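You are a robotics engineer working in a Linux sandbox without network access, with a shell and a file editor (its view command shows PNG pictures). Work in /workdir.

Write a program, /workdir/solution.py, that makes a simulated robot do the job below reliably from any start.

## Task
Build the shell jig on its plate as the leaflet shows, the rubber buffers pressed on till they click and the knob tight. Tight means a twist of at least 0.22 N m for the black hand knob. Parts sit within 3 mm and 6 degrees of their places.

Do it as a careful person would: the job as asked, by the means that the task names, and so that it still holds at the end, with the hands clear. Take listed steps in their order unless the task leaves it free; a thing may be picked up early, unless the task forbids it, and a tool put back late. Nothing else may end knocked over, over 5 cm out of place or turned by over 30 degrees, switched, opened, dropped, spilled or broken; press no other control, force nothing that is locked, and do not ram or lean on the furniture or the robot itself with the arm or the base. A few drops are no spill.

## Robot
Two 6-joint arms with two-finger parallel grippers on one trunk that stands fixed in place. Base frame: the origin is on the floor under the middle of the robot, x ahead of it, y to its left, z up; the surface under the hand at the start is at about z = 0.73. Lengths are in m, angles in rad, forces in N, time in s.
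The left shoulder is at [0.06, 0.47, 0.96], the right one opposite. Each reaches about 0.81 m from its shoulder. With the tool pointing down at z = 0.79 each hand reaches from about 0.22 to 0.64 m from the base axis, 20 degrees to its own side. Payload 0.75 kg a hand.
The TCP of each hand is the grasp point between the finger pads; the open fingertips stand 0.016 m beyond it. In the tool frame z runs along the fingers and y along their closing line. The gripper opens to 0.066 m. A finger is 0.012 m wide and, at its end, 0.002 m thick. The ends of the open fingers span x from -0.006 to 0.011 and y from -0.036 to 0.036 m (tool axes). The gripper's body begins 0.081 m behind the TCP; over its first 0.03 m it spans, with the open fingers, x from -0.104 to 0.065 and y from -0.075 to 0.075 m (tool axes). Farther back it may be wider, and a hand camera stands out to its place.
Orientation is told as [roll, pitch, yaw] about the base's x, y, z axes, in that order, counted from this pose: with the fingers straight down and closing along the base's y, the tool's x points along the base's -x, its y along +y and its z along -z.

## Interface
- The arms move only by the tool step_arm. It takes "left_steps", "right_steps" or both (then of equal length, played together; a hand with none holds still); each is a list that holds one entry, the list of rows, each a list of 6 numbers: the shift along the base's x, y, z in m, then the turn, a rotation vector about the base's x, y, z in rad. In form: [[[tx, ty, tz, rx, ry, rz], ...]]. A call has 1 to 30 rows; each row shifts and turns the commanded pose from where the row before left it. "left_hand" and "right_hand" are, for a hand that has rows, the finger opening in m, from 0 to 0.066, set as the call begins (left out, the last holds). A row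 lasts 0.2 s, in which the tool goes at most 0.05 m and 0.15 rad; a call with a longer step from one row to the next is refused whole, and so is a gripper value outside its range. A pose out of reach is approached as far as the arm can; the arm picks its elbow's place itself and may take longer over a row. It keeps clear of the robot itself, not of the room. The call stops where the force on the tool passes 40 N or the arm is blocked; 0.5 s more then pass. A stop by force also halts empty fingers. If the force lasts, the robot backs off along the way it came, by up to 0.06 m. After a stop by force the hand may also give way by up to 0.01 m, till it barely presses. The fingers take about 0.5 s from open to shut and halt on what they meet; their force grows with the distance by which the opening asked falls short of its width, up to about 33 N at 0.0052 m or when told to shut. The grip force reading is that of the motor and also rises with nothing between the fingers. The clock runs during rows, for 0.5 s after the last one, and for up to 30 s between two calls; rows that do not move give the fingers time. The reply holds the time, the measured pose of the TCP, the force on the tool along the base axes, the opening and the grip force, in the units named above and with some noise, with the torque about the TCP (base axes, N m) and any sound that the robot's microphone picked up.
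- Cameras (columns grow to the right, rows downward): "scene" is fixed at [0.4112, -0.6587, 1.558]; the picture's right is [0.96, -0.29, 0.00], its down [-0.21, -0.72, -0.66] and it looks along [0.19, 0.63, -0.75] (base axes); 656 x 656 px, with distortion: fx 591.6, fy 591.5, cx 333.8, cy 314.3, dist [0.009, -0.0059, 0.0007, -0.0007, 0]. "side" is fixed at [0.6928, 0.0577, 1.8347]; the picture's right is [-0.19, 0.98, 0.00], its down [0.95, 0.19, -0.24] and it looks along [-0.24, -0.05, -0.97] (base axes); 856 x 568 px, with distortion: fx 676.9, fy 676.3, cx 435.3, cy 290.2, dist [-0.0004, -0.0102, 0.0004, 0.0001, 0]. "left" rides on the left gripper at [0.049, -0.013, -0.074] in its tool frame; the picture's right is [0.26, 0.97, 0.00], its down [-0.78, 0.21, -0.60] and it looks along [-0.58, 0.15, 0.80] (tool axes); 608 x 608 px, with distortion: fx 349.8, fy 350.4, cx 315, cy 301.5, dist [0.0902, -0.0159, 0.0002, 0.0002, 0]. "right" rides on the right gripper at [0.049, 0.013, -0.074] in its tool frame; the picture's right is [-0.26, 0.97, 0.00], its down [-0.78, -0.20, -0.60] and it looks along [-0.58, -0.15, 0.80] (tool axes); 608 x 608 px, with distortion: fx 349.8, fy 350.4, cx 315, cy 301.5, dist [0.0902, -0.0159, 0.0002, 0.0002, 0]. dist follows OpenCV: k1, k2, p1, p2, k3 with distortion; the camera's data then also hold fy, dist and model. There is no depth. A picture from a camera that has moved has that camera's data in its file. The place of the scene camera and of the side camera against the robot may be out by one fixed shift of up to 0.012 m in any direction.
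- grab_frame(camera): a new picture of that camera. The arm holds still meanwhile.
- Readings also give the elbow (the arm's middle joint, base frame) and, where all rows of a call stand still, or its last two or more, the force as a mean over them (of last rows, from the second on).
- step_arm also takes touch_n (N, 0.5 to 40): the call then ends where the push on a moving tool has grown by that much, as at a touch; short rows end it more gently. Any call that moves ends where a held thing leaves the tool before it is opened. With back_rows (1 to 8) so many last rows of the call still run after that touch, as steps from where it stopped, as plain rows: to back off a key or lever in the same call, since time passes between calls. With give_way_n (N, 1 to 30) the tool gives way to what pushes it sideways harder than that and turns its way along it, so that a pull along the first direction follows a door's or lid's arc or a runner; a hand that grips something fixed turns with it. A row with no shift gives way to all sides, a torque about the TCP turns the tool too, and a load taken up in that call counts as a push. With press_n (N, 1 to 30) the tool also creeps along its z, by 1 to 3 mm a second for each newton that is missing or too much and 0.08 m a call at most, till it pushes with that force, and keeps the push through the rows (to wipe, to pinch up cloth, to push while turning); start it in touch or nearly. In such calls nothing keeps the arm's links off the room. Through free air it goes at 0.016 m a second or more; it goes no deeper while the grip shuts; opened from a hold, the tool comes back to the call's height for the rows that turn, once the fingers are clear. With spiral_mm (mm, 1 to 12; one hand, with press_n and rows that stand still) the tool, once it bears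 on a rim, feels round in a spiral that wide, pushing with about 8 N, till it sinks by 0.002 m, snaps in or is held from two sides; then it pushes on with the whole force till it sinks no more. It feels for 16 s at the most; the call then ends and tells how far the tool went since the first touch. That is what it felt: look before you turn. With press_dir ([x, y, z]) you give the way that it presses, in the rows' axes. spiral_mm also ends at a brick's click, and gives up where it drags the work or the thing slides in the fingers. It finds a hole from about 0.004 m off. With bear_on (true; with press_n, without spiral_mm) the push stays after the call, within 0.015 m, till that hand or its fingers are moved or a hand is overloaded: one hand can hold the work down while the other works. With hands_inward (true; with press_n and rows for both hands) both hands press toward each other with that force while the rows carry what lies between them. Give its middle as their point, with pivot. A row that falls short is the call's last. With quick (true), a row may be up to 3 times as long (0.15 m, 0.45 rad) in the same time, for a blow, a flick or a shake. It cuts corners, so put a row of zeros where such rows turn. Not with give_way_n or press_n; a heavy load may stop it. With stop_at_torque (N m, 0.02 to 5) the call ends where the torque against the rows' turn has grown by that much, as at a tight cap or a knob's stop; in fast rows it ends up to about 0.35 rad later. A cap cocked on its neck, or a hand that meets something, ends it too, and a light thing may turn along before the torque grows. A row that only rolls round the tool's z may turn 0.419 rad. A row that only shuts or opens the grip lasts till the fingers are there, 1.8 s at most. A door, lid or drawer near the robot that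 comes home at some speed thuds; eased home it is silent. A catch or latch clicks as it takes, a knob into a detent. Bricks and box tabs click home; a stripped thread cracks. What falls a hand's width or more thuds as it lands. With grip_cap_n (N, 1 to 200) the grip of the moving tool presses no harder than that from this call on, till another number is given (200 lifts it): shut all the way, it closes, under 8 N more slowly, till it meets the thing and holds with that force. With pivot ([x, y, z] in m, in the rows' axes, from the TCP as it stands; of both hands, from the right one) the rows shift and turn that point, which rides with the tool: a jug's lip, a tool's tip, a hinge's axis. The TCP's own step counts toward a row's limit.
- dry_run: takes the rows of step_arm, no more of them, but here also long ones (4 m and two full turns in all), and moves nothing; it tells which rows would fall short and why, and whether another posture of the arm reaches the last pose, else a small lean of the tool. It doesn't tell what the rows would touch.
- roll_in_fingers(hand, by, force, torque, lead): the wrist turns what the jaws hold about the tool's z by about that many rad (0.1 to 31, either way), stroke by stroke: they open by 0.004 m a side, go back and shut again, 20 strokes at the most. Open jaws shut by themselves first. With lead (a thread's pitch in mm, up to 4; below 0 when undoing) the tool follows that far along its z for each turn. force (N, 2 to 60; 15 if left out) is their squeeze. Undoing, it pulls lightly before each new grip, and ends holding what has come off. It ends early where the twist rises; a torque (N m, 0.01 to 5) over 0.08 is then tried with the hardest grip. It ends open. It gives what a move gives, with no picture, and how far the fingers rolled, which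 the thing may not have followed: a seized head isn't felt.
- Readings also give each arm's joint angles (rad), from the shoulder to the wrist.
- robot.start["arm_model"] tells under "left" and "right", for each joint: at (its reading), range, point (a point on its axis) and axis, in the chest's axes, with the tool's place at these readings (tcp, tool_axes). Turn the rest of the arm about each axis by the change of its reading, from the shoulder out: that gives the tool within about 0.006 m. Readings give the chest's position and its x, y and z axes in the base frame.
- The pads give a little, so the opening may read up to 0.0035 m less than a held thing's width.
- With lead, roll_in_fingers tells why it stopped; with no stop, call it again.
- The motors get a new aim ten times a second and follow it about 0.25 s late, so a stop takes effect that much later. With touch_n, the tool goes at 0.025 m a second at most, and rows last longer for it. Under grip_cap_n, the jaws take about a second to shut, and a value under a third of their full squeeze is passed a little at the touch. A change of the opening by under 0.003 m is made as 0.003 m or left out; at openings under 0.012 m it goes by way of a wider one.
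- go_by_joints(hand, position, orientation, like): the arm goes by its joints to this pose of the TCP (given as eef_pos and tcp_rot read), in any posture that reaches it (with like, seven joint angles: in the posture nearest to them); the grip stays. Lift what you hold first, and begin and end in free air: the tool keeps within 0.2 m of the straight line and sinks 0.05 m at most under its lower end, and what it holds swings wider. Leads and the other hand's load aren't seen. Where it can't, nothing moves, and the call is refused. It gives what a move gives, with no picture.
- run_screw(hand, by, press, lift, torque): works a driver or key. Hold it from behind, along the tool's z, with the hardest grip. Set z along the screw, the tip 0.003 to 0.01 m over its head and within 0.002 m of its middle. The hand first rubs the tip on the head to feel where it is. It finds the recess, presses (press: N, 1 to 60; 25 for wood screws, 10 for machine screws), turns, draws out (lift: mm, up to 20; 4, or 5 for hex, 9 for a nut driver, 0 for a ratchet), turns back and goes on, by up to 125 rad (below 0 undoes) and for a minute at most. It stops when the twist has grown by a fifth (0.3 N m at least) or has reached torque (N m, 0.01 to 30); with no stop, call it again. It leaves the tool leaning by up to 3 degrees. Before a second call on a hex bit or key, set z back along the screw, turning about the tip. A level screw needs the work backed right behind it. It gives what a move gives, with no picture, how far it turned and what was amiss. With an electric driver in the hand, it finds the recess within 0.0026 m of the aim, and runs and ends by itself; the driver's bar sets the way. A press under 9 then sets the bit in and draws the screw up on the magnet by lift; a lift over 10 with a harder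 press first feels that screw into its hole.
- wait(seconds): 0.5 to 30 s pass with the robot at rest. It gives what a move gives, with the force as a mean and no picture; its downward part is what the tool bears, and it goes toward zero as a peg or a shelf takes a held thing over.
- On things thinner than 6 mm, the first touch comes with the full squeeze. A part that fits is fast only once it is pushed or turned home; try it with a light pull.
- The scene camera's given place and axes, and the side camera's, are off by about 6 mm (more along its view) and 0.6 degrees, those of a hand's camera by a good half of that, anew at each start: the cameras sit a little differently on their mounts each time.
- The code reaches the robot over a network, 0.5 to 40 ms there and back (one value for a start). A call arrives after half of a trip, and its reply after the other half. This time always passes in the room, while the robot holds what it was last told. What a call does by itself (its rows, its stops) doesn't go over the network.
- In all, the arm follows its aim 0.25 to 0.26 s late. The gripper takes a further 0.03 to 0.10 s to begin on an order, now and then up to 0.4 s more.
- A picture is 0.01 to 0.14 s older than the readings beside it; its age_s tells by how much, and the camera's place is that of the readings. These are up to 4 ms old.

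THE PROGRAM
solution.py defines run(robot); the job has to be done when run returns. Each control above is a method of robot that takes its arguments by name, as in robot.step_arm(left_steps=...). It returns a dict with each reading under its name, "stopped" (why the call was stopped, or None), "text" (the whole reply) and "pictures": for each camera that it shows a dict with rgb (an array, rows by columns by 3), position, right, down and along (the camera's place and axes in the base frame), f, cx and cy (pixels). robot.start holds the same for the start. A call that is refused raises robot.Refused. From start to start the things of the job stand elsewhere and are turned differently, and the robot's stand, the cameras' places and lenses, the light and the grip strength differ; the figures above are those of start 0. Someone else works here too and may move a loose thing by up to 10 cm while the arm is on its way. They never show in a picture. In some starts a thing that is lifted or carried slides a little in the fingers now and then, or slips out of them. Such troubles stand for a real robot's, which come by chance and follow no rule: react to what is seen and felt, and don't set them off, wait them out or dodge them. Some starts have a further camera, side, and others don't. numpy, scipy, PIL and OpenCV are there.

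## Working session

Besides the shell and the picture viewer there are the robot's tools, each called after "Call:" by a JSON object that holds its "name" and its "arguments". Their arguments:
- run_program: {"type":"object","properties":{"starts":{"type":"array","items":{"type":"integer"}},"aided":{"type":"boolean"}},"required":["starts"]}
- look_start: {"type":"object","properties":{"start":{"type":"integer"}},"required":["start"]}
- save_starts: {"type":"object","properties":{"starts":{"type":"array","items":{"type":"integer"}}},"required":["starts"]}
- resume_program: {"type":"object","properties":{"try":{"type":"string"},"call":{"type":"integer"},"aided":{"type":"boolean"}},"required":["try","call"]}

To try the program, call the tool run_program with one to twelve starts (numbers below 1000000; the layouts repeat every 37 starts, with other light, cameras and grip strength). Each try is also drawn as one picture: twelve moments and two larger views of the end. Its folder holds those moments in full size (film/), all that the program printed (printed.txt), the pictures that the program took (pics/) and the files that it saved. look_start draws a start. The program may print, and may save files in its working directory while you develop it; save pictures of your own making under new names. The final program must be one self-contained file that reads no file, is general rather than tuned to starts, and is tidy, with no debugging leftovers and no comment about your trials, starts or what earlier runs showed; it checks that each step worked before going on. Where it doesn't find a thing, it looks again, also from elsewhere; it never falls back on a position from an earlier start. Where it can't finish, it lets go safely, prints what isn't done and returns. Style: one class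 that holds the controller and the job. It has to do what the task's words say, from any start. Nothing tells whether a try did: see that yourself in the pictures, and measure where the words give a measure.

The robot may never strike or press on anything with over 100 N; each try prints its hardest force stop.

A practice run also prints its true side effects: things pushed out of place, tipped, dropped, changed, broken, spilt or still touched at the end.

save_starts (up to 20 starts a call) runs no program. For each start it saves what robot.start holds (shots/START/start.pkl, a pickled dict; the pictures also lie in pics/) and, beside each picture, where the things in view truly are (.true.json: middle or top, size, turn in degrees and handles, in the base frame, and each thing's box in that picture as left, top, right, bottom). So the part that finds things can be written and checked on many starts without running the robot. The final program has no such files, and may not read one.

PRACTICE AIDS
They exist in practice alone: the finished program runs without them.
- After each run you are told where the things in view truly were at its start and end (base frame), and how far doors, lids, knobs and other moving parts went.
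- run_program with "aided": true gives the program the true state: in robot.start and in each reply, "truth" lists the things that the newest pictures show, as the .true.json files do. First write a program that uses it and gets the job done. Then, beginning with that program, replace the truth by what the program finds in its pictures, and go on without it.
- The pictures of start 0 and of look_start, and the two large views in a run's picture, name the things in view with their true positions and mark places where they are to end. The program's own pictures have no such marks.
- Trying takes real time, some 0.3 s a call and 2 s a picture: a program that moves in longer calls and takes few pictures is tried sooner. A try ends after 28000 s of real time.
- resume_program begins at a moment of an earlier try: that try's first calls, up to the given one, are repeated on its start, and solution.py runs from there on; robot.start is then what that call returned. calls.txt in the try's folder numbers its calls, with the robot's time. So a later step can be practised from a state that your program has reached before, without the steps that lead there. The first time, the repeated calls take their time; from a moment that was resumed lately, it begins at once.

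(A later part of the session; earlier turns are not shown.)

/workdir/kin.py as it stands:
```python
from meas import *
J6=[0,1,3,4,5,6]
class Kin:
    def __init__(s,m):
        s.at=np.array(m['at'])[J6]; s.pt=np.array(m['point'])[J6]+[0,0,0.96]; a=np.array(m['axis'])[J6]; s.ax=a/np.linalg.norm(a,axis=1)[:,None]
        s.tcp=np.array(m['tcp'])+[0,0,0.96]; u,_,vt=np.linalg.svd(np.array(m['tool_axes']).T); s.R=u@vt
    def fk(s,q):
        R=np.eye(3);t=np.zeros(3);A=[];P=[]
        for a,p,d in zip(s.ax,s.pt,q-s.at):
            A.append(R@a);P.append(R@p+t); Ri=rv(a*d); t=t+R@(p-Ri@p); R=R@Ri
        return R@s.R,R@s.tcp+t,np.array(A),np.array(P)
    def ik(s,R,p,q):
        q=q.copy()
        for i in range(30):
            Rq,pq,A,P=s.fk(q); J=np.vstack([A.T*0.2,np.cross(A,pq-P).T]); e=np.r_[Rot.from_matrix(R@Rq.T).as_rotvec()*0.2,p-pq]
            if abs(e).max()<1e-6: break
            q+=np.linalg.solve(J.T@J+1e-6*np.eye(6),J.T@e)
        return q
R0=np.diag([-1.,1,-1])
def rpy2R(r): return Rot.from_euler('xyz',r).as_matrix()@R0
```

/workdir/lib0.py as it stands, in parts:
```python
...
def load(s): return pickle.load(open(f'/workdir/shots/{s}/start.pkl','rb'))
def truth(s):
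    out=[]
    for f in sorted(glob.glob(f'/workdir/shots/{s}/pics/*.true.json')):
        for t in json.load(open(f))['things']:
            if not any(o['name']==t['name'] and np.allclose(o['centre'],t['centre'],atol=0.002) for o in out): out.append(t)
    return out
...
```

```bash
cd /workdir; cat lib0.py meas.py b1.py a3.py b3.py
```

```text
import pickle, json, glob, numpy as np, cv2
def load(s): return pickle.load(open(f'/workdir/shots/{s}/start.pkl','rb'))
def truth(s):
    out=[]
    for f in sorted(glob.glob(f'/workdir/shots/{s}/pics/*.true.json')):
        for t in json.load(open(f))['things']:
            if not any(o['name']==t['name'] and np.allclose(o['centre'],t['centre'],atol=0.002) for o in out): out.append(t)
    return out
def save(n,rgb): cv2.imwrite(f'/workdir/v/{n}.png',cv2.cvtColor(np.ascontiguousarray(rgb),cv2.COLOR_RGB2BGR))
def tile(ims,nc,sz=None):
    if sz: ims=[cv2.resize(i,sz,interpolation=cv2.INTER_AREA) for i in ims]
    while len(ims)%nc: ims.append(np.zeros_like(ims[0]))
    return np.vstack([np.hstack(ims[i:i+nc]) for i in range(0,len(ims),nc)])
def K(p): return np.array([[p['f'],0,p['cx']],[0,p.get('fy',p['f']),p['cy']],[0,0,1]])
def Rc(p):
    R=np.array([p['right'],p['down'],p['along']]).T
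    u,_,vt=np.linalg.svd(R); return u@vt
def ray(p,uv):
    x=cv2.undistortPoints(np.array(uv,float).reshape(-1,1,2),K(p),np.array(p['dist'],float)).reshape(-1,2)
    return (Rc(p)@np.c_[x,np.ones(len(x))].T).T
def onz(p,uv,z):
    d=ray(p,uv); o=np.array(p['position']); return o+d*((z-o[2])/d[:,2])[:,None]
def proj(p,X):
    X=(np.array(X,float).reshape(-1,3)-p['position'])@Rc(p)
    return cv2.projectPoints(X,np.zeros(3),np.zeros(3),K(p),np.array(p['dist'],float))[0].reshape(-1,2)
def tri(ps,uvs):
    A=np.zeros((3,3));b=np.zeros(3)
    for p,uv in zip(ps,uvs):
        d=ray(p,uv)[0]; d/=np.linalg.norm(d); M=np.eye(3)-np.outer(d,d); A+=M; b+=M@p['position']
    return np.linalg.solve(A,b)
def pk(f): return pickle.load(open(f,'rb'))
def ortho(p,z,x0,x1,y0,y1,res):
    xs=np.arange(x1,x0,-res); ys=np.arange(y1,y0,-res)
    Y,X=np.meshgrid(ys,xs); P=np.stack([X,Y,np.full_like(X,z)],-1).reshape(-1,3)
    uv=proj(p,P).reshape(len(xs),len(ys),2).astype(np.float32)
    return cv2.remap(p['rgb'],uv[...,0],uv[...,1],cv2.INTER_CUBIC)
# measurement tools (development only)
from lib0 import *
from scipy.spatial.transform import Rotation as Rot
from scipy.optimize import least_squares
def rv(w): return cv2.Rodrigues(np.array(w,float))[0]
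class Cam:
    def __init__(s,p):
        s.d=p; s.R0=Rc(p); s.p0=np.array(p['position'],float); s.R=s.R0.copy(); s.p=s.p0.copy()
        s.rgb=p['rgb']; s.img=cv2.GaussianBlur(p['rgb'].astype(np.float32),(0,0),0.6)
        dark=(s.img.max(2)<(62 if np.median(s.img)<170 else 95)).astype(np.uint8)
        n,l,st,_=cv2.connectedComponentsWithStats(cv2.morphologyEx(dark,cv2.MORPH_OPEN,np.ones((5,5))))
        m=np.isin(l,[i for i in range(1,n) if st[i,4]>3000])
        s.mask=cv2.dilate(m.astype(np.uint8),np.ones((11,11)))>0
    def proj(s,X,R=None,p=None):
        R=s.R if R is None else R; p=s.p if p is None else p
        c=(X-p)@R; z=np.maximum(c[:,2],1e-3); x=c[:,0]/z; y=c[:,1]/z; r2=np.minimum(x*x+y*y,2.5); k1,k2,p1,p2,_=s.d['dist']
        g=1+k1*r2+k2*r2*r2
        return np.c_[s.d['f']*(x*g+2*p1*x*y+p2*(r2+2*x*x))+s.d['cx'],s.d['fy']*(y*g+p1*(r2+2*y*y)+2*p2*x*y)+s.d['cy']]
    def asdict(s):
        d=dict(s.d); d['position']=s.p; d['right'],d['down'],d['along']=s.R.T; return d
    def ok(s,uv):
        H,W=s.mask.shape; o=(uv[:,0]>3)&(uv[:,0]<W-4)&(uv[:,1]>3)&(uv[:,1]<H-4)
        i=np.clip(uv,0,[W-1,H-1]).astype(int); return o&~s.mask[i[:,1],i[:,0]]
    def normals(s,P,T):
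        uv=s.proj(P); t=s.proj(P+T*1e-4)-uv; t/=np.linalg.norm(t,axis=1)[:,None]+1e-12
        return uv,np.c_[-t[:,1],t[:,0]]
    def search(s,uv,n,r):
        o=np.arange(-r-1.5,r+2); t=np.c_[n[:,1],-n[:,0]]; v=0
        for a in(-1.5,0,1.5):
            q=(uv[:,None]+a*t[:,None]+o[None,:,None]*n[:,None]).astype(np.float32)
            v=v+cv2.remap(s.img,q[...,0],q[...,1],cv2.INTER_LINEAR,borderMode=cv2.BORDER_REPLICATE)/3
        g=np.linalg.norm(np.diff(v,axis=1),axis=2)
        a,b,c=g[:,:-2],g[:,1:-1],g[:,2:]
        pk=(b>a)&(b>=c); off=np.arange(-r,r+1)+0.5*(a-c)/np.minimum(a-2*b+c,-1e-6)*pk
        return off,b*pk
def seg(a,b,n):
    a=np.array(a,float);b=np.array(b,float); f=(np.arange(n)+0.5)/n
    return a+f[:,None]*(b-a),np.tile((b-a)/np.linalg.norm(b-a),(n,1))
def circ(c,r,n,a0=0,a1=2*np.pi):
    a=a0+(np.arange(n)+0.5)/n*(a1-a0)
    return np.array(c)+r*np.c_[np.cos(a),np.sin(a),0*a],np.c_[-np.sin(a),np.cos(a),0*a]
def match(c,P,T,sig,thr=5):
    uv,n=c.normals(P,T); ok=c.ok(uv)&(((P-c.p)@c.R)[:,2]>0.02); idx=np.nonzero(ok)[0]
    if len(idx)<3: return idx[:0],uv[:0],uv[:0],np.zeros(0)
    off,g=c.search(uv[idx],n[idx],int(np.ceil(2.5*sig)))
    w=(g/(g+15))**2*(g>thr)*np.exp(-0.5*(off/sig)**2); k=w.argmax(1); a=np.arange(len(k))
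    m=uv[idx]+n[idx]*off[a,k][:,None]; W=w[a,k]/(w.sum(1)+0.08)*c.ok(m)
    return idx,m,n[idx],W
def fitcam(c,P,T,sigs=(8,5,3,2,1.5,1,1),sr=0.08,sp=0.02):
    for sig in sigs:
        for it in range(2):
            idx,m,n,W=match(c,P,T,sig)
            if len(idx)<3: return 0
            f=lambda x:((c.proj(P[idx],rv(x[:3])@c.R,c.p+x[3:])-m)*n).sum(1)*np.sqrt(W)/sig
            r=f(np.zeros(6)); J=np.array([(f(e*1e-6)-r)/1e-6 for e in np.eye(6)]).T
            x0=np.r_[Rot.from_matrix(c.R@c.R0.T).as_rotvec(),c.p-c.p0]; L=np.r_[[1/sr]*3,[1/sp]*3]*3
            x=np.linalg.lstsq(np.vstack([J,np.diag(L)]),-np.r_[r,L*x0],rcond=None)[0]
            c.R=rv(x[:3])@c.R; c.p=c.p+x[3:]
    return W.sum()
def coarse(c,P,T,rng=50,rolls=np.radians([-4,-2,0,2,4]),top=6):
    g=cv2.GaussianBlur(c.img,(0,0),1.0); gx=cv2.Sobel(g,cv2.CV_32F,1,0)/8; gy=cv2.Sobel(g,cv2.CV_32F,0,1)/8
    M=[]
    for a in np.arange(12)*np.pi/12:
        d=np.linalg.norm(gx*np.cos(a)+gy*np.sin(a),axis=2); e=np.linalg.norm(-gx*np.sin(a)+gy*np.cos(a),axis=2)
        v=np.maximum(d-2*e,0); v=v/(v+4)*~c.mask; M.append(cv2.GaussianBlur(cv2.dilate(v,np.ones((5,5))),(0,0),2.5))
    M=np.array(M); res=[]; H,W=c.mask.shape
    for ro in rolls:
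        for a in np.arange(-rng,rng+1,5)/350:
            for b in np.arange(-rng,rng+1,5)/350:
                R=c.R@rv([a,b,ro])
                if a==-rng/350 and b==a: 
                    uv,n=c.normals(P,T); bi=np.round(np.arctan2(n[:,1],n[:,0])/np.pi*12).astype(int)%12
                uv=c.proj(P,R).round().astype(int); o=(uv[:,0]>=0)&(uv[:,0]<W)&(uv[:,1]>=0)&(uv[:,1]<H)
                res.append((M[bi[o],uv[o,1],uv[o,0]].sum(),a,b,ro))
    res.sort(reverse=True); out=[]
    for r in res:
        if all(np.hypot(r[1]-o[1],r[2]-o[2])>0.03 for o in out): out.append(r)
        if len(out)>=top: break
    return [c.R@rv(o[1:]) for o in out]
def draw(c,P,sc=1,col=(255,0,0),im=None):
    if im is None: im=cv2.resize(c.rgb,None,fx=sc,fy=sc,interpolation=cv2.INTER_CUBIC)
    uv=c.proj(P)[((P-c.p)@c.R)[:,2]>0.01]
    for u in uv:
        if abs(u).max()<3000: cv2.circle(im,tuple((((u+0.5)*sc-0.5)*16).astype(int)),14,col,-1,cv2.LINE_AA,4)
    return im
def orthoP(c,org,ex,ey,w,h,res,grid=0.01):
    """rectified view: pixel (u,v) -> org+ex*(u*res)+ey*(h-v*res)"""
    us=np.arange(0,w,res); vs=np.arange(h,0,-res); U,V=np.meshgrid(us,vs)
    P=np.array(org)+U.reshape(-1,1)*np.array(ex)+V.reshape(-1,1)*np.array(ey)
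    uv=c.proj(P).reshape(len(vs),len(us),2).astype(np.float32)
    im=cv2.remap(c.rgb,uv[...,0],uv[...,1],cv2.INTER_CUBIC); o=im.copy()
    for k,u in enumerate(np.arange(0,w,grid)):
        cv2.line(o,(int(round(u/res)),0),(int(round(u/res)),len(vs)),(0,0,255) if k%5 else (255,0,0),1)
    for k,v in enumerate(np.arange(0,h,grid)):
        cv2.line(o,(0,int(round((h-v)/res))),(len(us),int(round((h-v)/res))),(0,0,255) if k%5 else (255,0,0),1)
    return cv2.addWeighted(im,0.7,o,0.3,0)
import pickle
exec(open('/workdir/src/head.py').read()+open('/workdir/src/g1_shapes.py').read()+open('/workdir/src/g2_view.py').read())
from lib0 import save,tile,pk,load,truth
np.set_printoptions(linewidth=200,suppress=True)
# board frame: origin on the mat under the jig's middle
G=dict(px=99.5,py0=-203,py1=171,pz=13,pr=8,sx=24,sw=6.4,sl=60.5,sc=1.2,sd=10.5,hy=148,hr=5.2,ey=-186,er=4.2,ty=-160,tr=3.9,th=44,
 lx0=-88.3,lx1=-70.2,ly0=-187.5,ly1=-112,mx0=-177,mx1=136,my0=-403,my1=403,bx0=84.3,bx1=123.3,by0=-374.5,by1=-245,bz=11,
 kx1=-163,ky0=-75,ky1=75,b1r=5.2,b2r=4.2,b1y=-270,b2y=-345,bhx=104,cx0=32,cx1=56,cw0=6.6,cw1=12.5,ch=20,rx=-10,ry=216,
 Ltab=60,Lth=10,Lsb=55.5,Lsw=6.5,Ly=62,Lc=2.5,lw=42.5,ls=71,lp=54,tw=50,ts=82,tp=61,pgr=4,pgh=10,Csw=6.5,Csh=54.5,
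 nh0=2,)
I4=np.eye(4)
UP=pose(np.array([[1,0,0],[0,0,-1],[0,1,0.]]))
def hole(r,x,y,top,depth,c=1.2): return lathe([(r+c,top),(r,top-c),(r,top-depth)],x,y)
def board(g,vox=True):
    v=lambda s:s if vox else None
    plate=[slab(oblong(-g.px,g.px,g.py0,g.py1,g.pr),0,g.pz),hole(g.hr,0,g.hy,g.pz,10),hole(g.er,0,g.ey,g.pz,10)]
    for x in(-g.sx,g.sx):
        plate.append([ring(oblong(x-g.sw-c,x+g.sw+c,-g.sl-c,g.sl+c),g.pz-d) for c,d in((g.sc,0),(0,g.sc),(0,g.sd))])
    block=[slab(oblong(g.bx0,g.bx1,g.by0,g.by1,3),0,g.bz),hole(g.b1r,g.bhx,g.b1y,g.bz,9,0.01),hole(g.b2r,g.bhx,g.b2y,g.bz,9,0.01)]
    stud=[lathe([(g.tr,g.pz),(g.tr,g.pz+g.th-1),(g.tr-1,g.pz+g.th)],0,g.ty)]
    cheeks=[slab(oblong(*sorted((g.rx+a*g.cx0,g.rx+a*g.cx1)),*sorted((g.ry+43*k+b*g.cw0,g.ry+43*k+b*g.cw1))),0,g.ch) for k in range(5) for a in(-1,1) for b in(-1,1)]
    flat=[[ring(oblong(g.lx0,g.lx1,g.ly0,g.ly1),g.pz)],[ring(oblong(g.mx0,g.kx1,g.ky0,g.ky1),0)],[ring(oblong(g.mx0,g.mx1,g.my0,g.my1),0)]]
    return shape((plate,I4,1.5,v(0.6)),(block,I4,1.5,v(0.6)),(stud,I4,1.5,v(0.5)),(cheeks,I4,2,v(1)),(flat,I4,2,None))
def arc(a,c,x0,x1,n):
    t=np.linspace(np.arccos(x0/a),np.arccos(x1/a),n); return np.c_[a*np.cos(t),c*np.sin(t)]
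def mirrored(h): return np.vstack([h,h[::-1]*[-1,1]])
def longrib(g,vox=True):
    k=np.sqrt(1-(24/98)**2); a,c=125*k,135*k; H=lambda x:c*np.sqrt(1-(x/a)**2); w=g.Lsw
    h=np.vstack([[(g.Ltab,-g.Lth),(g.Ltab,0)],arc(a,c,a,g.Ly+w+g.Lc,16),[(g.Ly+w,H(g.Ly+w)-g.Lc-1.5),(g.Ly+w,g.Lsb),(g.Ly-w,g.Lsb),(g.Ly-w,H(g.Ly-w)-g.Lc)],arc(a,c,g.Ly-w-g.Lc,w+g.Lc,8),[(w,H(w)-g.Lc),(w,g.Lsb)]])
    return shape(([slab(mirrored(h),-6,6)],UP,2,0.6 if vox else None))
def crossrib(g,tall,vox=True):
    k=1 if tall else np.sqrt(1-(62/125)**2); a,c=98*k,135*k; wl,sh,pg=(g.tw,g.ts,g.tp) if tall else (g.lw,g.ls,g.lp); w=g.Csw
    h=np.vstack([[(24-w,0),(24-w,g.Csh),(24+w,g.Csh),(24+w,0)],arc(a,c,a,a*np.sqrt(1-(sh/c)**2),12),[(wl,sh)],arc(a,c,wl,3,9)])
    pegs=[lathe([(g.pgr,sh),(g.pgr,sh+g.pgh-1),(g.pgr-1,sh+g.pgh)],x) for x in(-pg,pg)]
    return shape(([slab(mirrored(h),-6,6)],UP,2,0.6 if vox else None),(pegs,I4,1.5,0.5 if vox else None))
def scene(G,vox=True):
    g=Record(**G); B=pose(p=[0.52,0.03,0.742]); L=longrib(g,vox); lo=crossrib(g,0,vox)
    S=[Record(shape=board(g,vox),T=B)]
    for k,(s,z) in enumerate([(lo,0),(crossrib(g,1,vox),0),(lo,0),(L,g.Lth),(L,g.Lth)]): S.append(Record(shape=s,T=B@pose(p=np.array([g.rx,g.ry+43*k,z])/1000)))
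    return S
def darkmask(v):
    dark=(v.image.max(2)<(62 if np.median(v.image)<170 else 95)).astype(np.uint8)
    n,l,st,_=cv2.connectedComponentsWithStats(cv2.morphologyEx(dark,cv2.MORPH_OPEN,np.ones((5,5))))
    v.hidden=cv2.dilate(np.isin(l,[i for i in range(1,n) if st[i,4]>3000]).astype(np.uint8),np.ones((11,11)))>0
def overlay(v,S,sc=1,sig=1.0,crop=None,free=None):
    im=cv2.resize(np.clip(v.image,0,255).astype(np.uint8),None,fx=sc,fy=sc,interpolation=cv2.INTER_CUBIC)
    for b in (free or S):
        k=visible_edges(v,b,S)
        if not len(k): continue
        P=apply(b.T,b.shape.point[k]); off,_,tr=match_edges(v,P,b.shape.tangent[k]@b.T[:3,:3].T,sig)
        for u,t in zip(project(v,P),tr): cv2.circle(im,tuple((((u+0.5)*sc-0.5)*16).astype(int)),16,(0,90,255) if t>0.3 else (255,0,0),-1,cv2.LINE_AA,4)
    return im[::-1,::-1].copy()
if __name__=='__main__':
    import time
    t=time.time(); S=scene(G); print(time.time()-t,[len(b.shape.point) for b in S])
    c2=pk('cams2.pkl'); ims=[]
    for i in(8,31):
        v=make_view(pk(f'runs/006_start0/p{i:03d}.pkl')); v.T=pose(*c2[i]); darkmask(v); t=time.time(); ims.append(overlay(v,S,1.5)); print(time.time()-t)
    save('a',tile(ims,2))
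from kin import *
np.set_printoptions(linewidth=200,suppress=True)
def data(run,cams,start,idx,h):
    k=Kin(load(start)['arm_model'][h]); out=[]
    for i in idx:
        d=pk(f'runs/{run}/p{i:03d}.pkl')
        if d['cam']!=h: continue
        R,p=cams[i]; q=np.array(d['read'][h+'_joint angles'])[J6]; Rt,pt,A,P=k.fk(q)
        w=Rot.from_matrix(R@Rc(d).T).as_rotvec(); out.append(dict(w=w,d=p-d['position'],A=A,P=P,Rt=Rt,pt=pt,c=np.array(d['position']),q=q,i=i))
    return out
def tw(a,P,c): return np.r_[a,np.cross(a,c-P)]
def feats(o,use):
    A,P,Rt,c=o['A'],o['P'],o['Rt'],o['c']; F={}
    g=np.array([0,0,-9.81]); hand=o['pt']+Rt@[-0.025,0,-0.11]
    M=[((P[1]+P[2])/2,0.8,2),((P[2]+P[4])/2,0.75,3),(hand,0.75,6)]
    tau=[sum(m*np.cross(x-P[j],g)@A[j] for x,m,n in M if j<n) for j in range(6)]
    if 'off' in use:
        for j in range(5): F['q%d'%j]=(tw(A[j],P[j],c),0.05)
    for j in range(3):
        F['mr%d'%j]=(tw(Rt[:,j],c,c),0.05); F['mt%d'%j]=(np.r_[0,0,0,Rt[:,j]],0.01)
    if 'bt' in use:
        for j in range(3): F['bt%d'%j]=(np.r_[0,0,0,np.eye(3)[j]],0.005)
    if 'br' in use:
        for j in range(2): F['br%d'%j]=(tw(np.eye(3)[j],P[1],c),0.02)
    if 'c' in use:
        for j in range(1,6): F['c%d'%j]=(tw(A[j],P[j],c)*tau[j],0.05)
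    if 'bl' in use:
        for j in range(3,6): F['bl%d'%j]=(tw(A[j],P[j],c)*np.tanh(tau[j]/0.03),0.02)
    if 'len' in use:
        F['l1']=(np.r_[0,0,0,(P[2]-P[1])/0.3],0.003); F['l2']=(np.r_[0,0,0,(P[4]-P[2])/0.3],0.003)
    if 'gain' in use:
        for j in range(6): F['g%d'%j]=(tw(A[j],P[j],c)*o['q'][j],0.02)
    if 'sin' in use:
        for j in range(6): F['s%d'%j]=(tw(A[j],P[j],c)*np.sin(o['q'][j]),0.02);F['k%d'%j]=(tw(A[j],P[j],c)*np.cos(o['q'][j]),0.02)
    if 'tool' in use:
        for j in range(3): F['tr%d'%j]=(tw(Rt[:,j],o['pt']-0.1*Rt[:,2],c)*(np.cross(hand-P[4],g)@Rt[:,j]),0.05)
    return F
def fit(D,use,show=False):
    W=np.r_[[1/0.002]*3,[1/0.001]*3]; X=[];y=[]
    for o in D:
        F=feats(o,use); X.append(np.array([v[0] for v in F.values()]).T*W[:,None]); y.append(np.r_[o['w'],o['d']]*W)
    X=np.vstack(X);y=np.concatenate(y); L=np.diag([1/v[1] for v in F.values()])
    x=np.linalg.lstsq(np.vstack([X,L]),np.r_[y,np.zeros(len(L))],rcond=None)[0]; r=(y-X@x).reshape(-1,6)/W
    sd=np.sqrt(np.diag(np.linalg.inv(X.T@X+L@L)))
    print(use,'rms deg',np.degrees(r[:,:3].std(0)).round(2),'mm',(r[:,3:].std(0)*1000).round(2))
    if show: print('   ',' '.join('%s=%.1f(%.1f)'%(k,v*1000,s*1000) for k,v,s in zip(F,x,sd)))
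    return r
if __name__=='__main__':
    cams=pk('cams7.pkl')
    for h in('left','right'):
        D=data('007_start6',cams,6,list(range(0,24))+list(range(34,58)),h); print(h)
        fit(D,['off','bt'],1); fit(D,['off','bt','c'],1); fit(D,['off','bt','c','bl'],1); fit(D,['off','bt','c','br','len'],1); fit(D,['off','bt','c','gain'],1); fit(D,['off','bt','c','sin']); fit(D,['off','bt','c','tool'],1)
from b2 import *
F=dict(xa=-2.5,xb=7.7,zt=14,t0=2,xA=-14,xB=20,t1=16,t2=16,y0=0,y1=0)
def finger(f,s):
    f=Record(**f)
    rings=[np.array([(f.xB,f.t1+f.y1,-30),(f.xA,f.t2+f.y1,-30),(f.xA,f.y1,-30),(f.xB,f.y1,-30)]),np.array([(f.xb,f.t0+f.y0,f.zt),(f.xa,f.t0+f.y0,f.zt),(f.xa,f.y0,f.zt),(f.xb,f.y0,f.zt)])]
    if s<0: rings=[(r*[1,-1,1])[::-1] for r in rings]
    sh=shape(([rings],I4,0.6,None)); sh.sharp=sh.sharp&False
    k=sh.point[:,2]>-0.0295
    return sh,k
V=[]
for s in range(40):
    d=load(s)
    for h in('left','right'): V.append((toolview(d['pictures'][h],d,h),0.066,(s,h)))
for i in(29,30,31,63,64,65):
    d=pk(f'runs/007_start6/p{i:03d}.pkl'); V.append((toolview(d,d['read'],d['cam']),d['read'][d['cam']+'_finger_gap'],(6,d['cam'])))
NOM={h:np.array([[0.256*s,-0.7759,-0.5766,0.0485],[0.9667,0.2053*s,0.1527*s,-0.0127*s],[0,-0.5965,0.8026,-0.0738],[0,0,0,1]]) for h,s in(('left',1),('right',-1))}
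for h in NOM: NOM[h][:3,:3]=Rotation.from_matrix(NOM[h][:3,:3]).as_matrix()
ids=sorted({k for _,_,k in V}); M={k:NOM[k[1]].copy() for k in ids}
keys=[k for k in F if k not in('t2',)]
for it,sig in enumerate([14,12,10,8,6,5,4,3,2,2,1.5,1,1,1,1]):
    n=len(keys)+6*len(ids); H=np.zeros((n,n)); b=np.zeros(n); tot=0;ss=0;cnt=0
    sh={s:finger(F,s) for s in(-1,1)}; dP={s:[(finger({**F,k:F[k]+1e-6},s)[0].point-sh[s][0].point)/1e-6 for k in keys] for s in sh}
    for v,g,key in V:
        v.T=M[key]
        for s in sh:
            body=Record(shape=sh[s][0],T=pose(p=[0,s*g/2,0])); k=visible_edges(v,body,[]); k=k[sh[s][1][k]]
            P=apply(body.T,body.shape.point[k]); off,sl,tr=match_edges(v,P,body.shape.tangent[k],sig); w=np.sqrt(tr)/sig/3
            J=np.zeros((len(k),n)); o=len(keys)+6*ids.index(key)
            if it>3:
                for j in range(len(keys)): J[:,j]=(sl*dP[s][j][k]).sum(1)
            J[:,o:o+3]=-np.cross(P-v.T[:3,3],sl); J[:,o+3:o+6]=-sl; J*=w[:,None]
            c=list(range(len(keys)))+list(range(o,o+6)); H[np.ix_(c,c)]+=J[:,c].T@J[:,c]; b[c]+=J[:,c].T@(off*w); tot+=tr.sum(); ss+=(tr*off**2).sum(); cnt+=len(k)
    L=np.r_[[1/0.005]*3,[1/0.002]*3]**2
    for j,key in enumerate(ids):
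        o=len(keys)+6*j; H[range(o,o+6),range(o,o+6)]+=L; b[o:o+6]-=L*twist_between(M[key],NOM[key[1]])
    H[range(len(keys)),range(len(keys))]+=1/2**2
    x=np.linalg.solve(H,b)
    for j,k in enumerate(keys): F[k]+=x[j]
    for j,key in enumerate(ids): M[key]=nudged(M[key],x[len(keys)+6*j:][:6])
    print(sig,round(tot/cnt,2),round(np.sqrt(ss/tot),2),{k:round(float(v),2) for k,v in F.items()}) if it%3==2 else 0
E=np.array([twist_between(M[k],NOM[k[1]]) for k in ids]); print(np.degrees(E[:,:3].std(0)),E[:,3:].std(0)*1000,abs(E[:,3:]).max(0)*1000,E.mean(0)*1000)
pickle.dump((F,M,NOM),open('fing.pkl','wb'))
ims=[]
for v,g,key in (V[3],V[-1]):
    v.T=M[key]; S=[Record(shape=finger(F,s)[0],T=pose(p=[0,s*g/2,0])) for s in(-1,1)]; ims.append(overlay(v,S,1.5)[250:700])
save('a',tile(ims,2))
```

View /workdir/start0/pics/000_side.png

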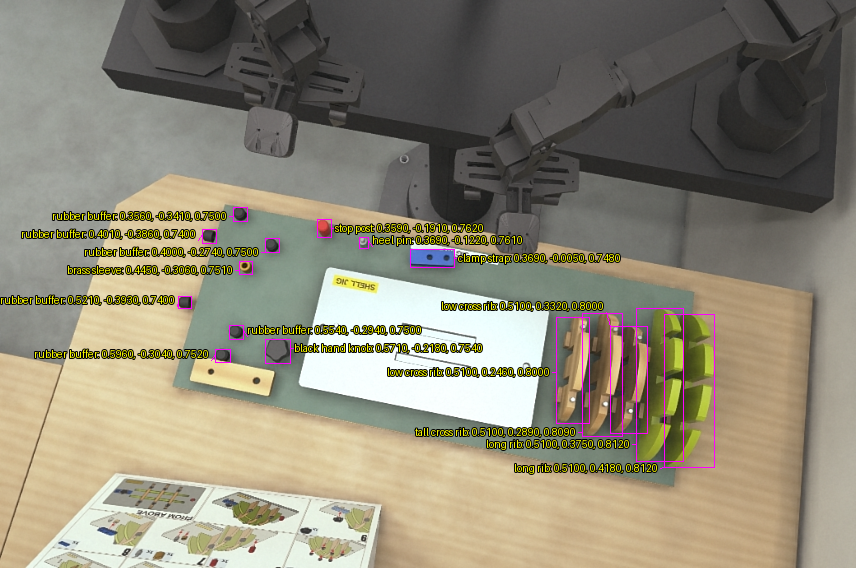

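View /workdir/start0/pics/000_scene.png

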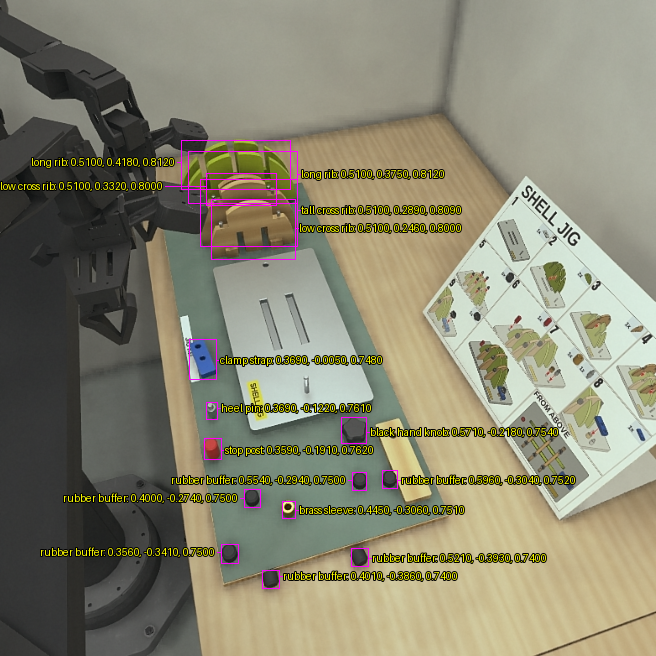

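```bash
cd /workdir; ls runs/007_start6 | head -20; ls runs/007_start6/pics | head -5; cat solution.py | tail -50; python3 -c "
from lib0 import *
for t in truth(0): print(t)
print(json.load(open('shots/0/pics/000_scene.true.json')).keys())
"; python3 -V; python3 -c "import numpy,scipy,cv2;print(numpy.__version__,scipy.__version__,cv2.__version__)"; which gcc g++ cc; python3 -c "import mujoco"
```

```text
calls.txt
film
film.png
log.pkl
p000.pkl
p001.pkl
p002.pkl
p003.pkl
p004.pkl
p005.pkl
p006.pkl
p007.pkl
p008.pkl
p009.pkl
p010.pkl
p011.pkl
p012.pkl
p013.pkl
p014.pkl
p015.pkl
000_left.json
000_left.png
000_right.json
000_right.png
000_scene.json
        return s.rel(h,np.array(p)-pc,Rot.from_matrix(R@Rc.T).as_rotvec(),**k)
    def show(s,h,t=''):
        l=s.last
        print(t,'t',l['time_s'],l[h+'_eef_pos'],'err',((s.pos(h)-s.c[h][0])*1000).round(1),np.degrees(Rot.from_matrix(s.R(h)@s.c[h][1].T).as_rotvec()).round(1),'F',l[h+'_contact_force'],'M',l[h+'_moment'],l[h+'_finger_gap'],l[h+'_gripper_force'],l['stopped'] or '')
    def snap(s,c,name=None):
        r=s.r.grab_frame(camera=c)
        d=dict(r['pictures'][c]); d['read']={k:v for k,v in s.last.items() if k not in('pictures',)}; d['truth']=r.get('truth'); d['cam']=c; d['cmd']=s.c.get(c)
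        if name is None: name='p%03d'%s.n; s.n+=1
        pickle.dump(d,open(name+'.pkl','wb'))
        return d
def run(robot):
    b=B(robot); t0=time.time()
    rng=np.random.default_rng(0)
    O=np.array([0.52,0.03,0.755])
    def v(h,p,yaw=None,tilt=None,roll=0,grip=None):
        if yaw is None: yaw=radial(h,p)
        if tilt is None: tilt=mintilt(h,p)
        b.go(h,p,toolR(yaw,tilt,roll),still=2,grip=grip); b.show(h,'%d'%b.n); b.snap(h)
    home={'left':[0.3,0.42,1.02],'right':[0.3,-0.42,1.02]}
    for h in home: b.go(h,home[h],toolR(0,0))
    for h in home:
        sg=1 if h=='left' else -1
        b.go(h,[0.35,0.1*sg,1.0],toolR(-0.6*sg,0))
        n=0
        while n<22:
            p=np.array([rng.uniform(0.3,0.55),rng.uniform(-0.15,0.12) if sg>0 else rng.uniform(-0.25,0.08),rng.uniform(0.84,0.98)])
            R=toolR(radial(h,p)+rng.uniform(-1.0,1.0),rng.uniform(-0.3,0.7),rng.uniform(-0.4,0.4))
            if wdist(h,p,R)>0.595: continue
            c=p+R@[0.049,-0.013*sg,-0.074]; a=R@[-0.58,0.15*sg,0.8]
            d=O+[0,-0.03,0]-c; d/=np.linalg.norm(d)
            if d@(R@[-0.35,0.1*sg,0.93])<0.93 or c[2]<0.9: continue
            b.go(h,p,R,still=2); b.show(h,'%d'%b.n); b.snap(h); n+=1
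        p=np.array([0.42,0.03 if sg>0 else -0.08,0.9]); R=toolR(radial(h,p),0.1)
        for d,w in [([0.02,0,0],[0,0,0]),([0,0.02,0],[0,0,0]),([0,0,0],[0,0,0.1]),([0,0,0],[0.1,0,0])]:
            for s in(1,-1):
                b.go(h,p+s*np.array(d),rv(s*np.array(w))@R); b.go(h,p,R,still=2); b.show(h,'%d'%b.n); b.snap(h)
        for g in [0.05,0.035,0.02,0.0]: v(h,p,tilt=0.1,grip=g)
        b.go(h,[0.35,0.1*sg,1.0],toolR(-0.6*sg,0),grip=0.066)
        b.go(h,home[h],toolR(0,0))
    print('time',time.time()-t0)
    h='left'
    v(h,[0.36,0.50,0.99],yaw=-0.6,tilt=-0.1)
    v(h,[0.42,0.51,0.95],yaw=-0.9,tilt=-0.1)
    v(h,[0.50,0.50,0.93],yaw=-1.5,tilt=-0.0)
    v(h,[0.52,0.50,0.88],yaw=-1.7,tilt=0.1)
    v(h,[0.48,0.50,0.85],yaw=-1.5,tilt=0.1)
    b.go(h,[0.42,0.48,1.0],toolR(-0.5,0))
    b.go(h,home[h],toolR(0,0))
    pickle.dump(b.log,open('log.pkl','wb'))
    print('time',time.time()-t0)
{'name': 'long rib', 'centre': [0.51, 0.418, 0.812], 'size': [0.242, 0.012, 0.141], 'yaw': 0.0, 'tilt': 0, 'foot_top_z': [0.742, 0.883], 'box': [559, 308, 637, 513]}
{'name': 'long rib', 'centre': [0.51, 0.375, 0.812], 'size': [0.242, 0.012, 0.141], 'yaw': 0.0, 'tilt': 0, 'foot_top_z': [0.742, 0.883], 'box': [442, 294, 599, 484]}
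{'name': 'low cross rib', 'centre': [0.51, 0.332, 0.8], 'size': [0.17, 0.012, 0.117], 'yaw': 0.0, 'tilt': 0, 'foot_top_z': [0.742, 0.859], 'box': [497, 356, 522, 408]}
{'name': 'tall cross rib', 'centre': [0.51, 0.289, 0.809], 'size': [0.196, 0.012, 0.135], 'yaw': 0.0, 'tilt': 0, 'foot_top_z': [0.742, 0.877], 'box': [390, 338, 500, 466]}
{'name': 'low cross rib', 'centre': [0.51, 0.246, 0.8], 'size': [0.17, 0.012, 0.117], 'yaw': 0.0, 'tilt': 0, 'foot_top_z': [0.742, 0.859], 'box': [354, 287, 437, 433]}
{'name': 'stop post', 'centre': [0.359, -0.191, 0.762], 'size': [0.02, 0.02, 0.04], 'yaw': -9.0, 'tilt': 0, 'foot_top_z': [0.742, 0.782]}
{'name': 'heel pin', 'centre': [0.369, -0.122, 0.761], 'size': [0.014, 0.014, 0.038], 'yaw': -128.0, 'tilt': 0, 'foot_top_z': [0.742, 0.78], 'box': [-10, 18, 38, 49]}
{'name': 'brass sleeve', 'centre': [0.445, -0.306, 0.751], 'size': [0.018, 0.018, 0.018], 'yaw': 33.0, 'tilt': 0, 'foot_top_z': [0.742, 0.76]}
{'name': 'clamp strap', 'centre': [0.369, -0.005, 0.748], 'size': [0.073, 0.026, 0.012], 'yaw': 98.0, 'tilt': 0, 'foot_top_z': [0.742, 0.754], 'box': [143, 81, 246, 147]}
{'name': 'rubber buffer', 'centre': [0.521, -0.393, 0.74], 'size': [0.02, 0.02, 0.017], 'yaw': 179.0, 'tilt': 86, 'foot_top_z': [0.726, 0.753]}
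{'name': 'rubber buffer', 'centre': [0.356, -0.341, 0.75], 'size': [0.02, 0.02, 0.017], 'yaw': -5.0, 'tilt': 0, 'foot_top_z': [0.742, 0.759]}
{'name': 'rubber buffer', 'centre': [0.401, -0.386, 0.74], 'size': [0.02, 0.02, 0.017], 'yaw': 180.0, 'tilt': 90, 'foot_top_z': [0.726, 0.754]}
{'name': 'rubber buffer', 'centre': [0.554, -0.294, 0.75], 'size': [0.02, 0.02, 0.017], 'yaw': 164.0, 'tilt': 0, 'foot_top_z': [0.742, 0.759]}
{'name': 'rubber buffer', 'centre': [0.4, -0.274, 0.75], 'size': [0.02, 0.02, 0.017], 'yaw': 18.0, 'tilt': 0, 'foot_top_z': [0.742, 0.759]}
{'name': 'rubber buffer', 'centre': [0.596, -0.304, 0.752], 'size': [0.02, 0.02, 0.017], 'yaw': -67.0, 'tilt': 1, 'foot_top_z': [0.743, 0.761]}
{'name': 'black hand knob', 'centre': [0.571, -0.218, 0.754], 'size': [0.038, 0.036, 0.024], 'yaw': 136.0, 'tilt': 0, 'foot_top_z': [0.742, 0.766]}
dict_keys(['time_s', 'things'])
Python 3.13.15
2.3.5 1.16.1 4.12.0which: no gcc in (/usr/local/sbin:/usr/local/bin:/usr/sbin:/usr/bin:/sbin:/bin)
which: no g++ in (/usr/local/sbin:/usr/local/bin:/usr/sbin:/usr/bin:/sbin:/bin)
which: no cc in (/usr/local/sbin:/usr/local/bin:/usr/sbin:/usr/bin:/sbin:/bin)
```

```bash
cd /workdir; cat > t.py <<'E'
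from kin import *
np.set_printoptions(linewidth=200,suppress=True,precision=4)
for s in (0,6):
  d=load(s)
  for h in('left','right'):
    m=d['arm_model'][h]
    if s==0: print(m)
    k=Kin(m); R,p,A,P=k.fk(np.zeros(6)); print(h,p,'\n',R,'\n',np.c_[A,P])
for s in range(6):
  d=load(s)
  for h in('left','right'):
    R=rpy2R(d[h+'_tcp_rot']); c=d['pictures'][h]; print(R.T@(c['position']-np.array(d[h+'_eef_pos'])),R.T@c['along'],d['chest position'],d[h+'_tcp_rot'])
print(d.keys(),c.keys())
import collections
C=collections.defaultdict(list)
for s in range(37):
    t=[x['centre'] for x in truth(s) if x['name']=='low cross rib']; t=min(t,key=lambda c:c[1]); C[(round(t[0]+.01,2),round(t[1]-.216,2))].append(s)
for k in sorted(C): print(k,C[k])
E
python3 t.py; cat a4.py | head -40
```

```text
{'at': [0.93009, 0.4023, 0.00017, 1.26885, 0.00035, 1.4872, 0.92625], 'range': [[-3.05433, 3.05433], [-1.81514, 1.22173], [0.0, 0.0], [0.03491, 3.10669], [-3.05433, 3.05433], [-1.8326, 2.19911], [-3.05433, 3.05433]], 'point': [[0.06, 0.47, -0.048], [0.06, 0.47, 0.0], [0.06, 0.47, 0.0], [0.1629, 0.3319, 0.2527], [0.2819, 0.1724, 0.2327], [0.3414, 0.0926, 0.2227], [0.3403, 0.094, 0.118]], 'axis': [[0.0, 0.0, -1.0], [0.8017, 0.5977, 0.0], [0.0, 0.0, 0.0], [0.8017, 0.5977, 0.0], [-0.5947, 0.7977, 0.1001], [0.8017, 0.5977, -0.0003], [0.0102, -0.0131, 0.9999]], 'slides': [False, False, False, False, False, False, False], 'tcp': [0.3394, 0.0952, 0.023], 'tool_axes': [[-1.0, 0.0031, 0.0094], [0.0032, 0.9999, 0.0131], [-0.0094, 0.0131, -0.9999]]}
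left [0.1194 0.47   1.7597] 
 [[ 1.      0.0008 -0.001 ]
 [-0.0008  1.     -0.0001]
 [ 0.001   0.0001  1.    ]] 
 [[ 0.      0.     -1.      0.06    0.47    0.912 ]
 [ 0.0001  1.      0.      0.06    0.47    0.96  ]
 [ 0.0001  1.     -0.      0.1195  0.4699  1.26  ]
 [ 0.0001  0.     -1.      0.1195  0.47    1.46  ]
 [ 0.      1.      0.      0.1195  0.47    1.56  ]
 [ 0.0002  0.0001 -1.      0.1195  0.47    1.6647]]
{'at': [0.87528, 0.09913, 0.0, 1.40674, 0.00035, 1.65038, 0.87057], 'range': [[-3.05433, 3.05433], [-1.81514, 1.22173], [0.0, 0.0], [0.03491, 3.10669], [-3.05433, 3.05433], [-1.8326, 2.19911], [-3.05433, 3.05433]], 'point': [[0.06, -0.47, -0.0481], [0.06, -0.47, 0.0], [0.06, -0.47, 0.0], [0.117, -0.4017, 0.2926], [0.2449, -0.2485, 0.3056], [0.3088, -0.1719, 0.3121], [0.3078, -0.173, 0.2073]], 'axis': [[0.0, 0.0, 1.0], [-0.7677, 0.6408, 0.0], [0.0, 0.0, 0.0], [-0.7677, 0.6408, 0.0], [0.6394, 0.7661, 0.0648], [-0.7678, 0.6407, 0.0004], [-0.0098, -0.0111, -0.9999]], 'slides': [False, False, False, False, False, False, False], 'tcp': [0.307, -0.1741, 0.1123], 'tool_axes': [[-1.0, -0.0039, 0.009], [-0.004, 0.9999, -0.0111], [-0.009, -0.0111, -0.9999]]}
right [ 0.1194 -0.47    1.7597] 
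 [[ 1.     -0.0009 -0.0007]
 [ 0.0009  1.      0.0001]
 [ 0.0007 -0.0001  1.    ]] 
 [[ 0.      0.      1.      0.06   -0.47    0.9119]
 [ 0.      1.      0.      0.06   -0.47    0.96  ]
 [ 0.      1.     -0.      0.1196 -0.47    1.26  ]
 [ 0.0001  0.      1.      0.1195 -0.47    1.46  ]
 [-0.      1.     -0.0001  0.1195 -0.47    1.5599]
 [ 0.0001  0.0001  1.      0.1195 -0.4699  1.6647]]
left [0.1194 0.47   1.7598] 
 [[ 1.      0.001  -0.0008]
 [-0.001   1.     -0.0001]
 [ 0.0008  0.0001  1.    ]] 
 [[ 0.      0.     -1.      0.06    0.47    0.912 ]
 [ 0.      1.      0.      0.06    0.47    0.96  ]
 [ 0.      1.      0.      0.1195  0.47    1.26  ]
 [-0.      0.     -1.      0.1196  0.47    1.46  ]
 [ 0.0001  1.      0.0001  0.1195  0.47    1.56  ]
 [-0.0001  0.     -1.      0.1195  0.47    1.6648]]
right [ 0.1193 -0.47    1.7598] 
 [[ 1.    -0.001 -0.001]
 [ 0.001  1.     0.   ]
 [ 0.001 -0.     1.   ]] 
 [[ 0.      0.      1.      0.06   -0.47    0.9119]
 [-0.0001  1.      0.      0.06   -0.47    0.96  ]
 [-0.0001  1.      0.      0.1195 -0.47    1.26  ]
 [-0.0002  0.      1.      0.1194 -0.47    1.46  ]
 [-0.0001  1.     -0.      0.1194 -0.47    1.5601]
 [-0.0002  0.0001  1.      0.1194 -0.47    1.6649]]
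[ 0.0491 -0.0125 -0.074 ] [-0.576   0.1533  0.8029] [0.0001, 0.0001, 0.9599] [0.014, 0.009, -0.003]
[ 0.0483  0.0133 -0.074 ] [-0.5764 -0.1515  0.8031] [0.0001, 0.0001, 0.9599] [-0.01, 0.008, 0.003]
[ 0.0481 -0.0128 -0.0742] [-0.576   0.1515  0.8033] [0.0, -0.0001, 0.9602] [0.014, 0.007, -0.005]
[ 0.0487  0.0126 -0.0738] [-0.5755 -0.1539  0.8031] [0.0, -0.0001, 0.9602] [-0.005, 0.012, 0.004]
[ 0.0482 -0.0124 -0.0738] [-0.5748  0.1549  0.8035] [0.0001, -0.0, 0.9601] [0.01, 0.012, -0.003]
[ 0.0481  0.0124 -0.0739] [-0.576  -0.1515  0.8033] [0.0001, -0.0, 0.9601] [-0.009, 0.009, 0.004]
[ 0.049  -0.0133 -0.074 ] [-0.5777  0.152   0.8019] [-0.0001, 0.0, 0.96] [0.012, 0.01, -0.005]
[ 0.049   0.0131 -0.0737] [-0.5771 -0.1538  0.8021] [-0.0001, 0.0, 0.96] [-0.012, 0.007, 0.003]
[ 0.0484 -0.0125 -0.0741] [-0.577   0.1531  0.8022] [0.0, -0.0001, 0.96] [0.01, 0.009, -0.003]
[ 0.0483  0.0126 -0.0738] [-0.5776 -0.1537  0.8018] [0.0, -0.0001, 0.96] [-0.012, 0.011, 0.004]
[ 0.0483 -0.0123 -0.0739] [-0.578   0.1535  0.8015] [0.0002, -0.0002, 0.96] [0.012, 0.012, -0.002]
[ 0.0482  0.0125 -0.0739] [-0.5776 -0.1517  0.8021] [0.0002, -0.0002, 0.96] [-0.01, 0.007, 0.005]
dict_keys(['stopped', 'text', 'time_s', 'left_eef_pos', 'left_tcp_rot', 'left_contact_force', 'left_moment', 'left_finger_gap', 'left_gripper_force', 'left_joint angles', 'left_elbow', 'right_eef_pos', 'right_tcp_rot', 'right_contact_force', 'right_moment', 'right_finger_gap', 'right_gripper_force', 'right_joint angles', 'right_elbow', 'chest position', 'chest axes', 'pictures', 'arm_model']) dict_keys(['position', 'right', 'down', 'along', 'f', 'cx', 'cy', 'fy', 'dist', 'model', 'age_s', 'rgb'])
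(0.42, 0.03) [20, 24, 28, 30, 33, 36]
(0.42, 0.08) [10, 22]
(0.42, 0.13) [19, 34]
(0.47, 0.03) [1, 5]
(0.47, 0.13) [17, 23, 29, 32]
(0.52, 0.03) [0, 3, 4, 6, 7, 8, 9, 11, 12, 13, 15, 16, 18, 21, 25, 26, 35]
(0.52, 0.08) [2, 14, 31]
(0.52, 0.13) [27]
from kin import *
import a3
c2=pk('cams2.pkl'); c7=pk('cams7.pkl')
ims=[]
for i in (8,12):
    c=Cam(pk(f'runs/006_start0/p{i:03d}.pkl')); c.R,c.p=c2[i]
    ims.append(orthoP(c,[0.51-0.15,0.240,0.742],[1,0,0],[0,0,1],0.3,0.16,0.0003125))
D=a3.data('007_start6',c7,6,range(24),'left')
W=np.r_[[1/0.002]*3,[1/0.001]*3];X=[];y=[]
for o in D:
    F=a3.feats(o,['off','bt']); X.append(np.array([v[0] for v in F.values()]).T*W[:,None]); y.append(np.r_[o['w'],o['d']]*W)
L=np.diag([1/v[1] for v in F.values()]); x=np.linalg.lstsq(np.vstack(X+[L]),np.r_[np.concatenate(y),np.zeros(len(L))],rcond=None)[0]
for o in a3.data('007_start6',c7,6,[71,72],'left'):
    c=Cam(pk(f'runs/007_start6/p{o["i"]:03d}.pkl')); e=np.array([v[0] for v in a3.feats(o,['off','bt']).values()]).T@x
    c.R=rv(e[:3])@c.R0; c.p=c.p0+e[3:]
    ims.append(orthoP(c,[0.51-0.15,0.424,0.742],[1,0,0],[0,0,1],0.3,0.16,0.0003125))
save('a',tile(ims,2))
```

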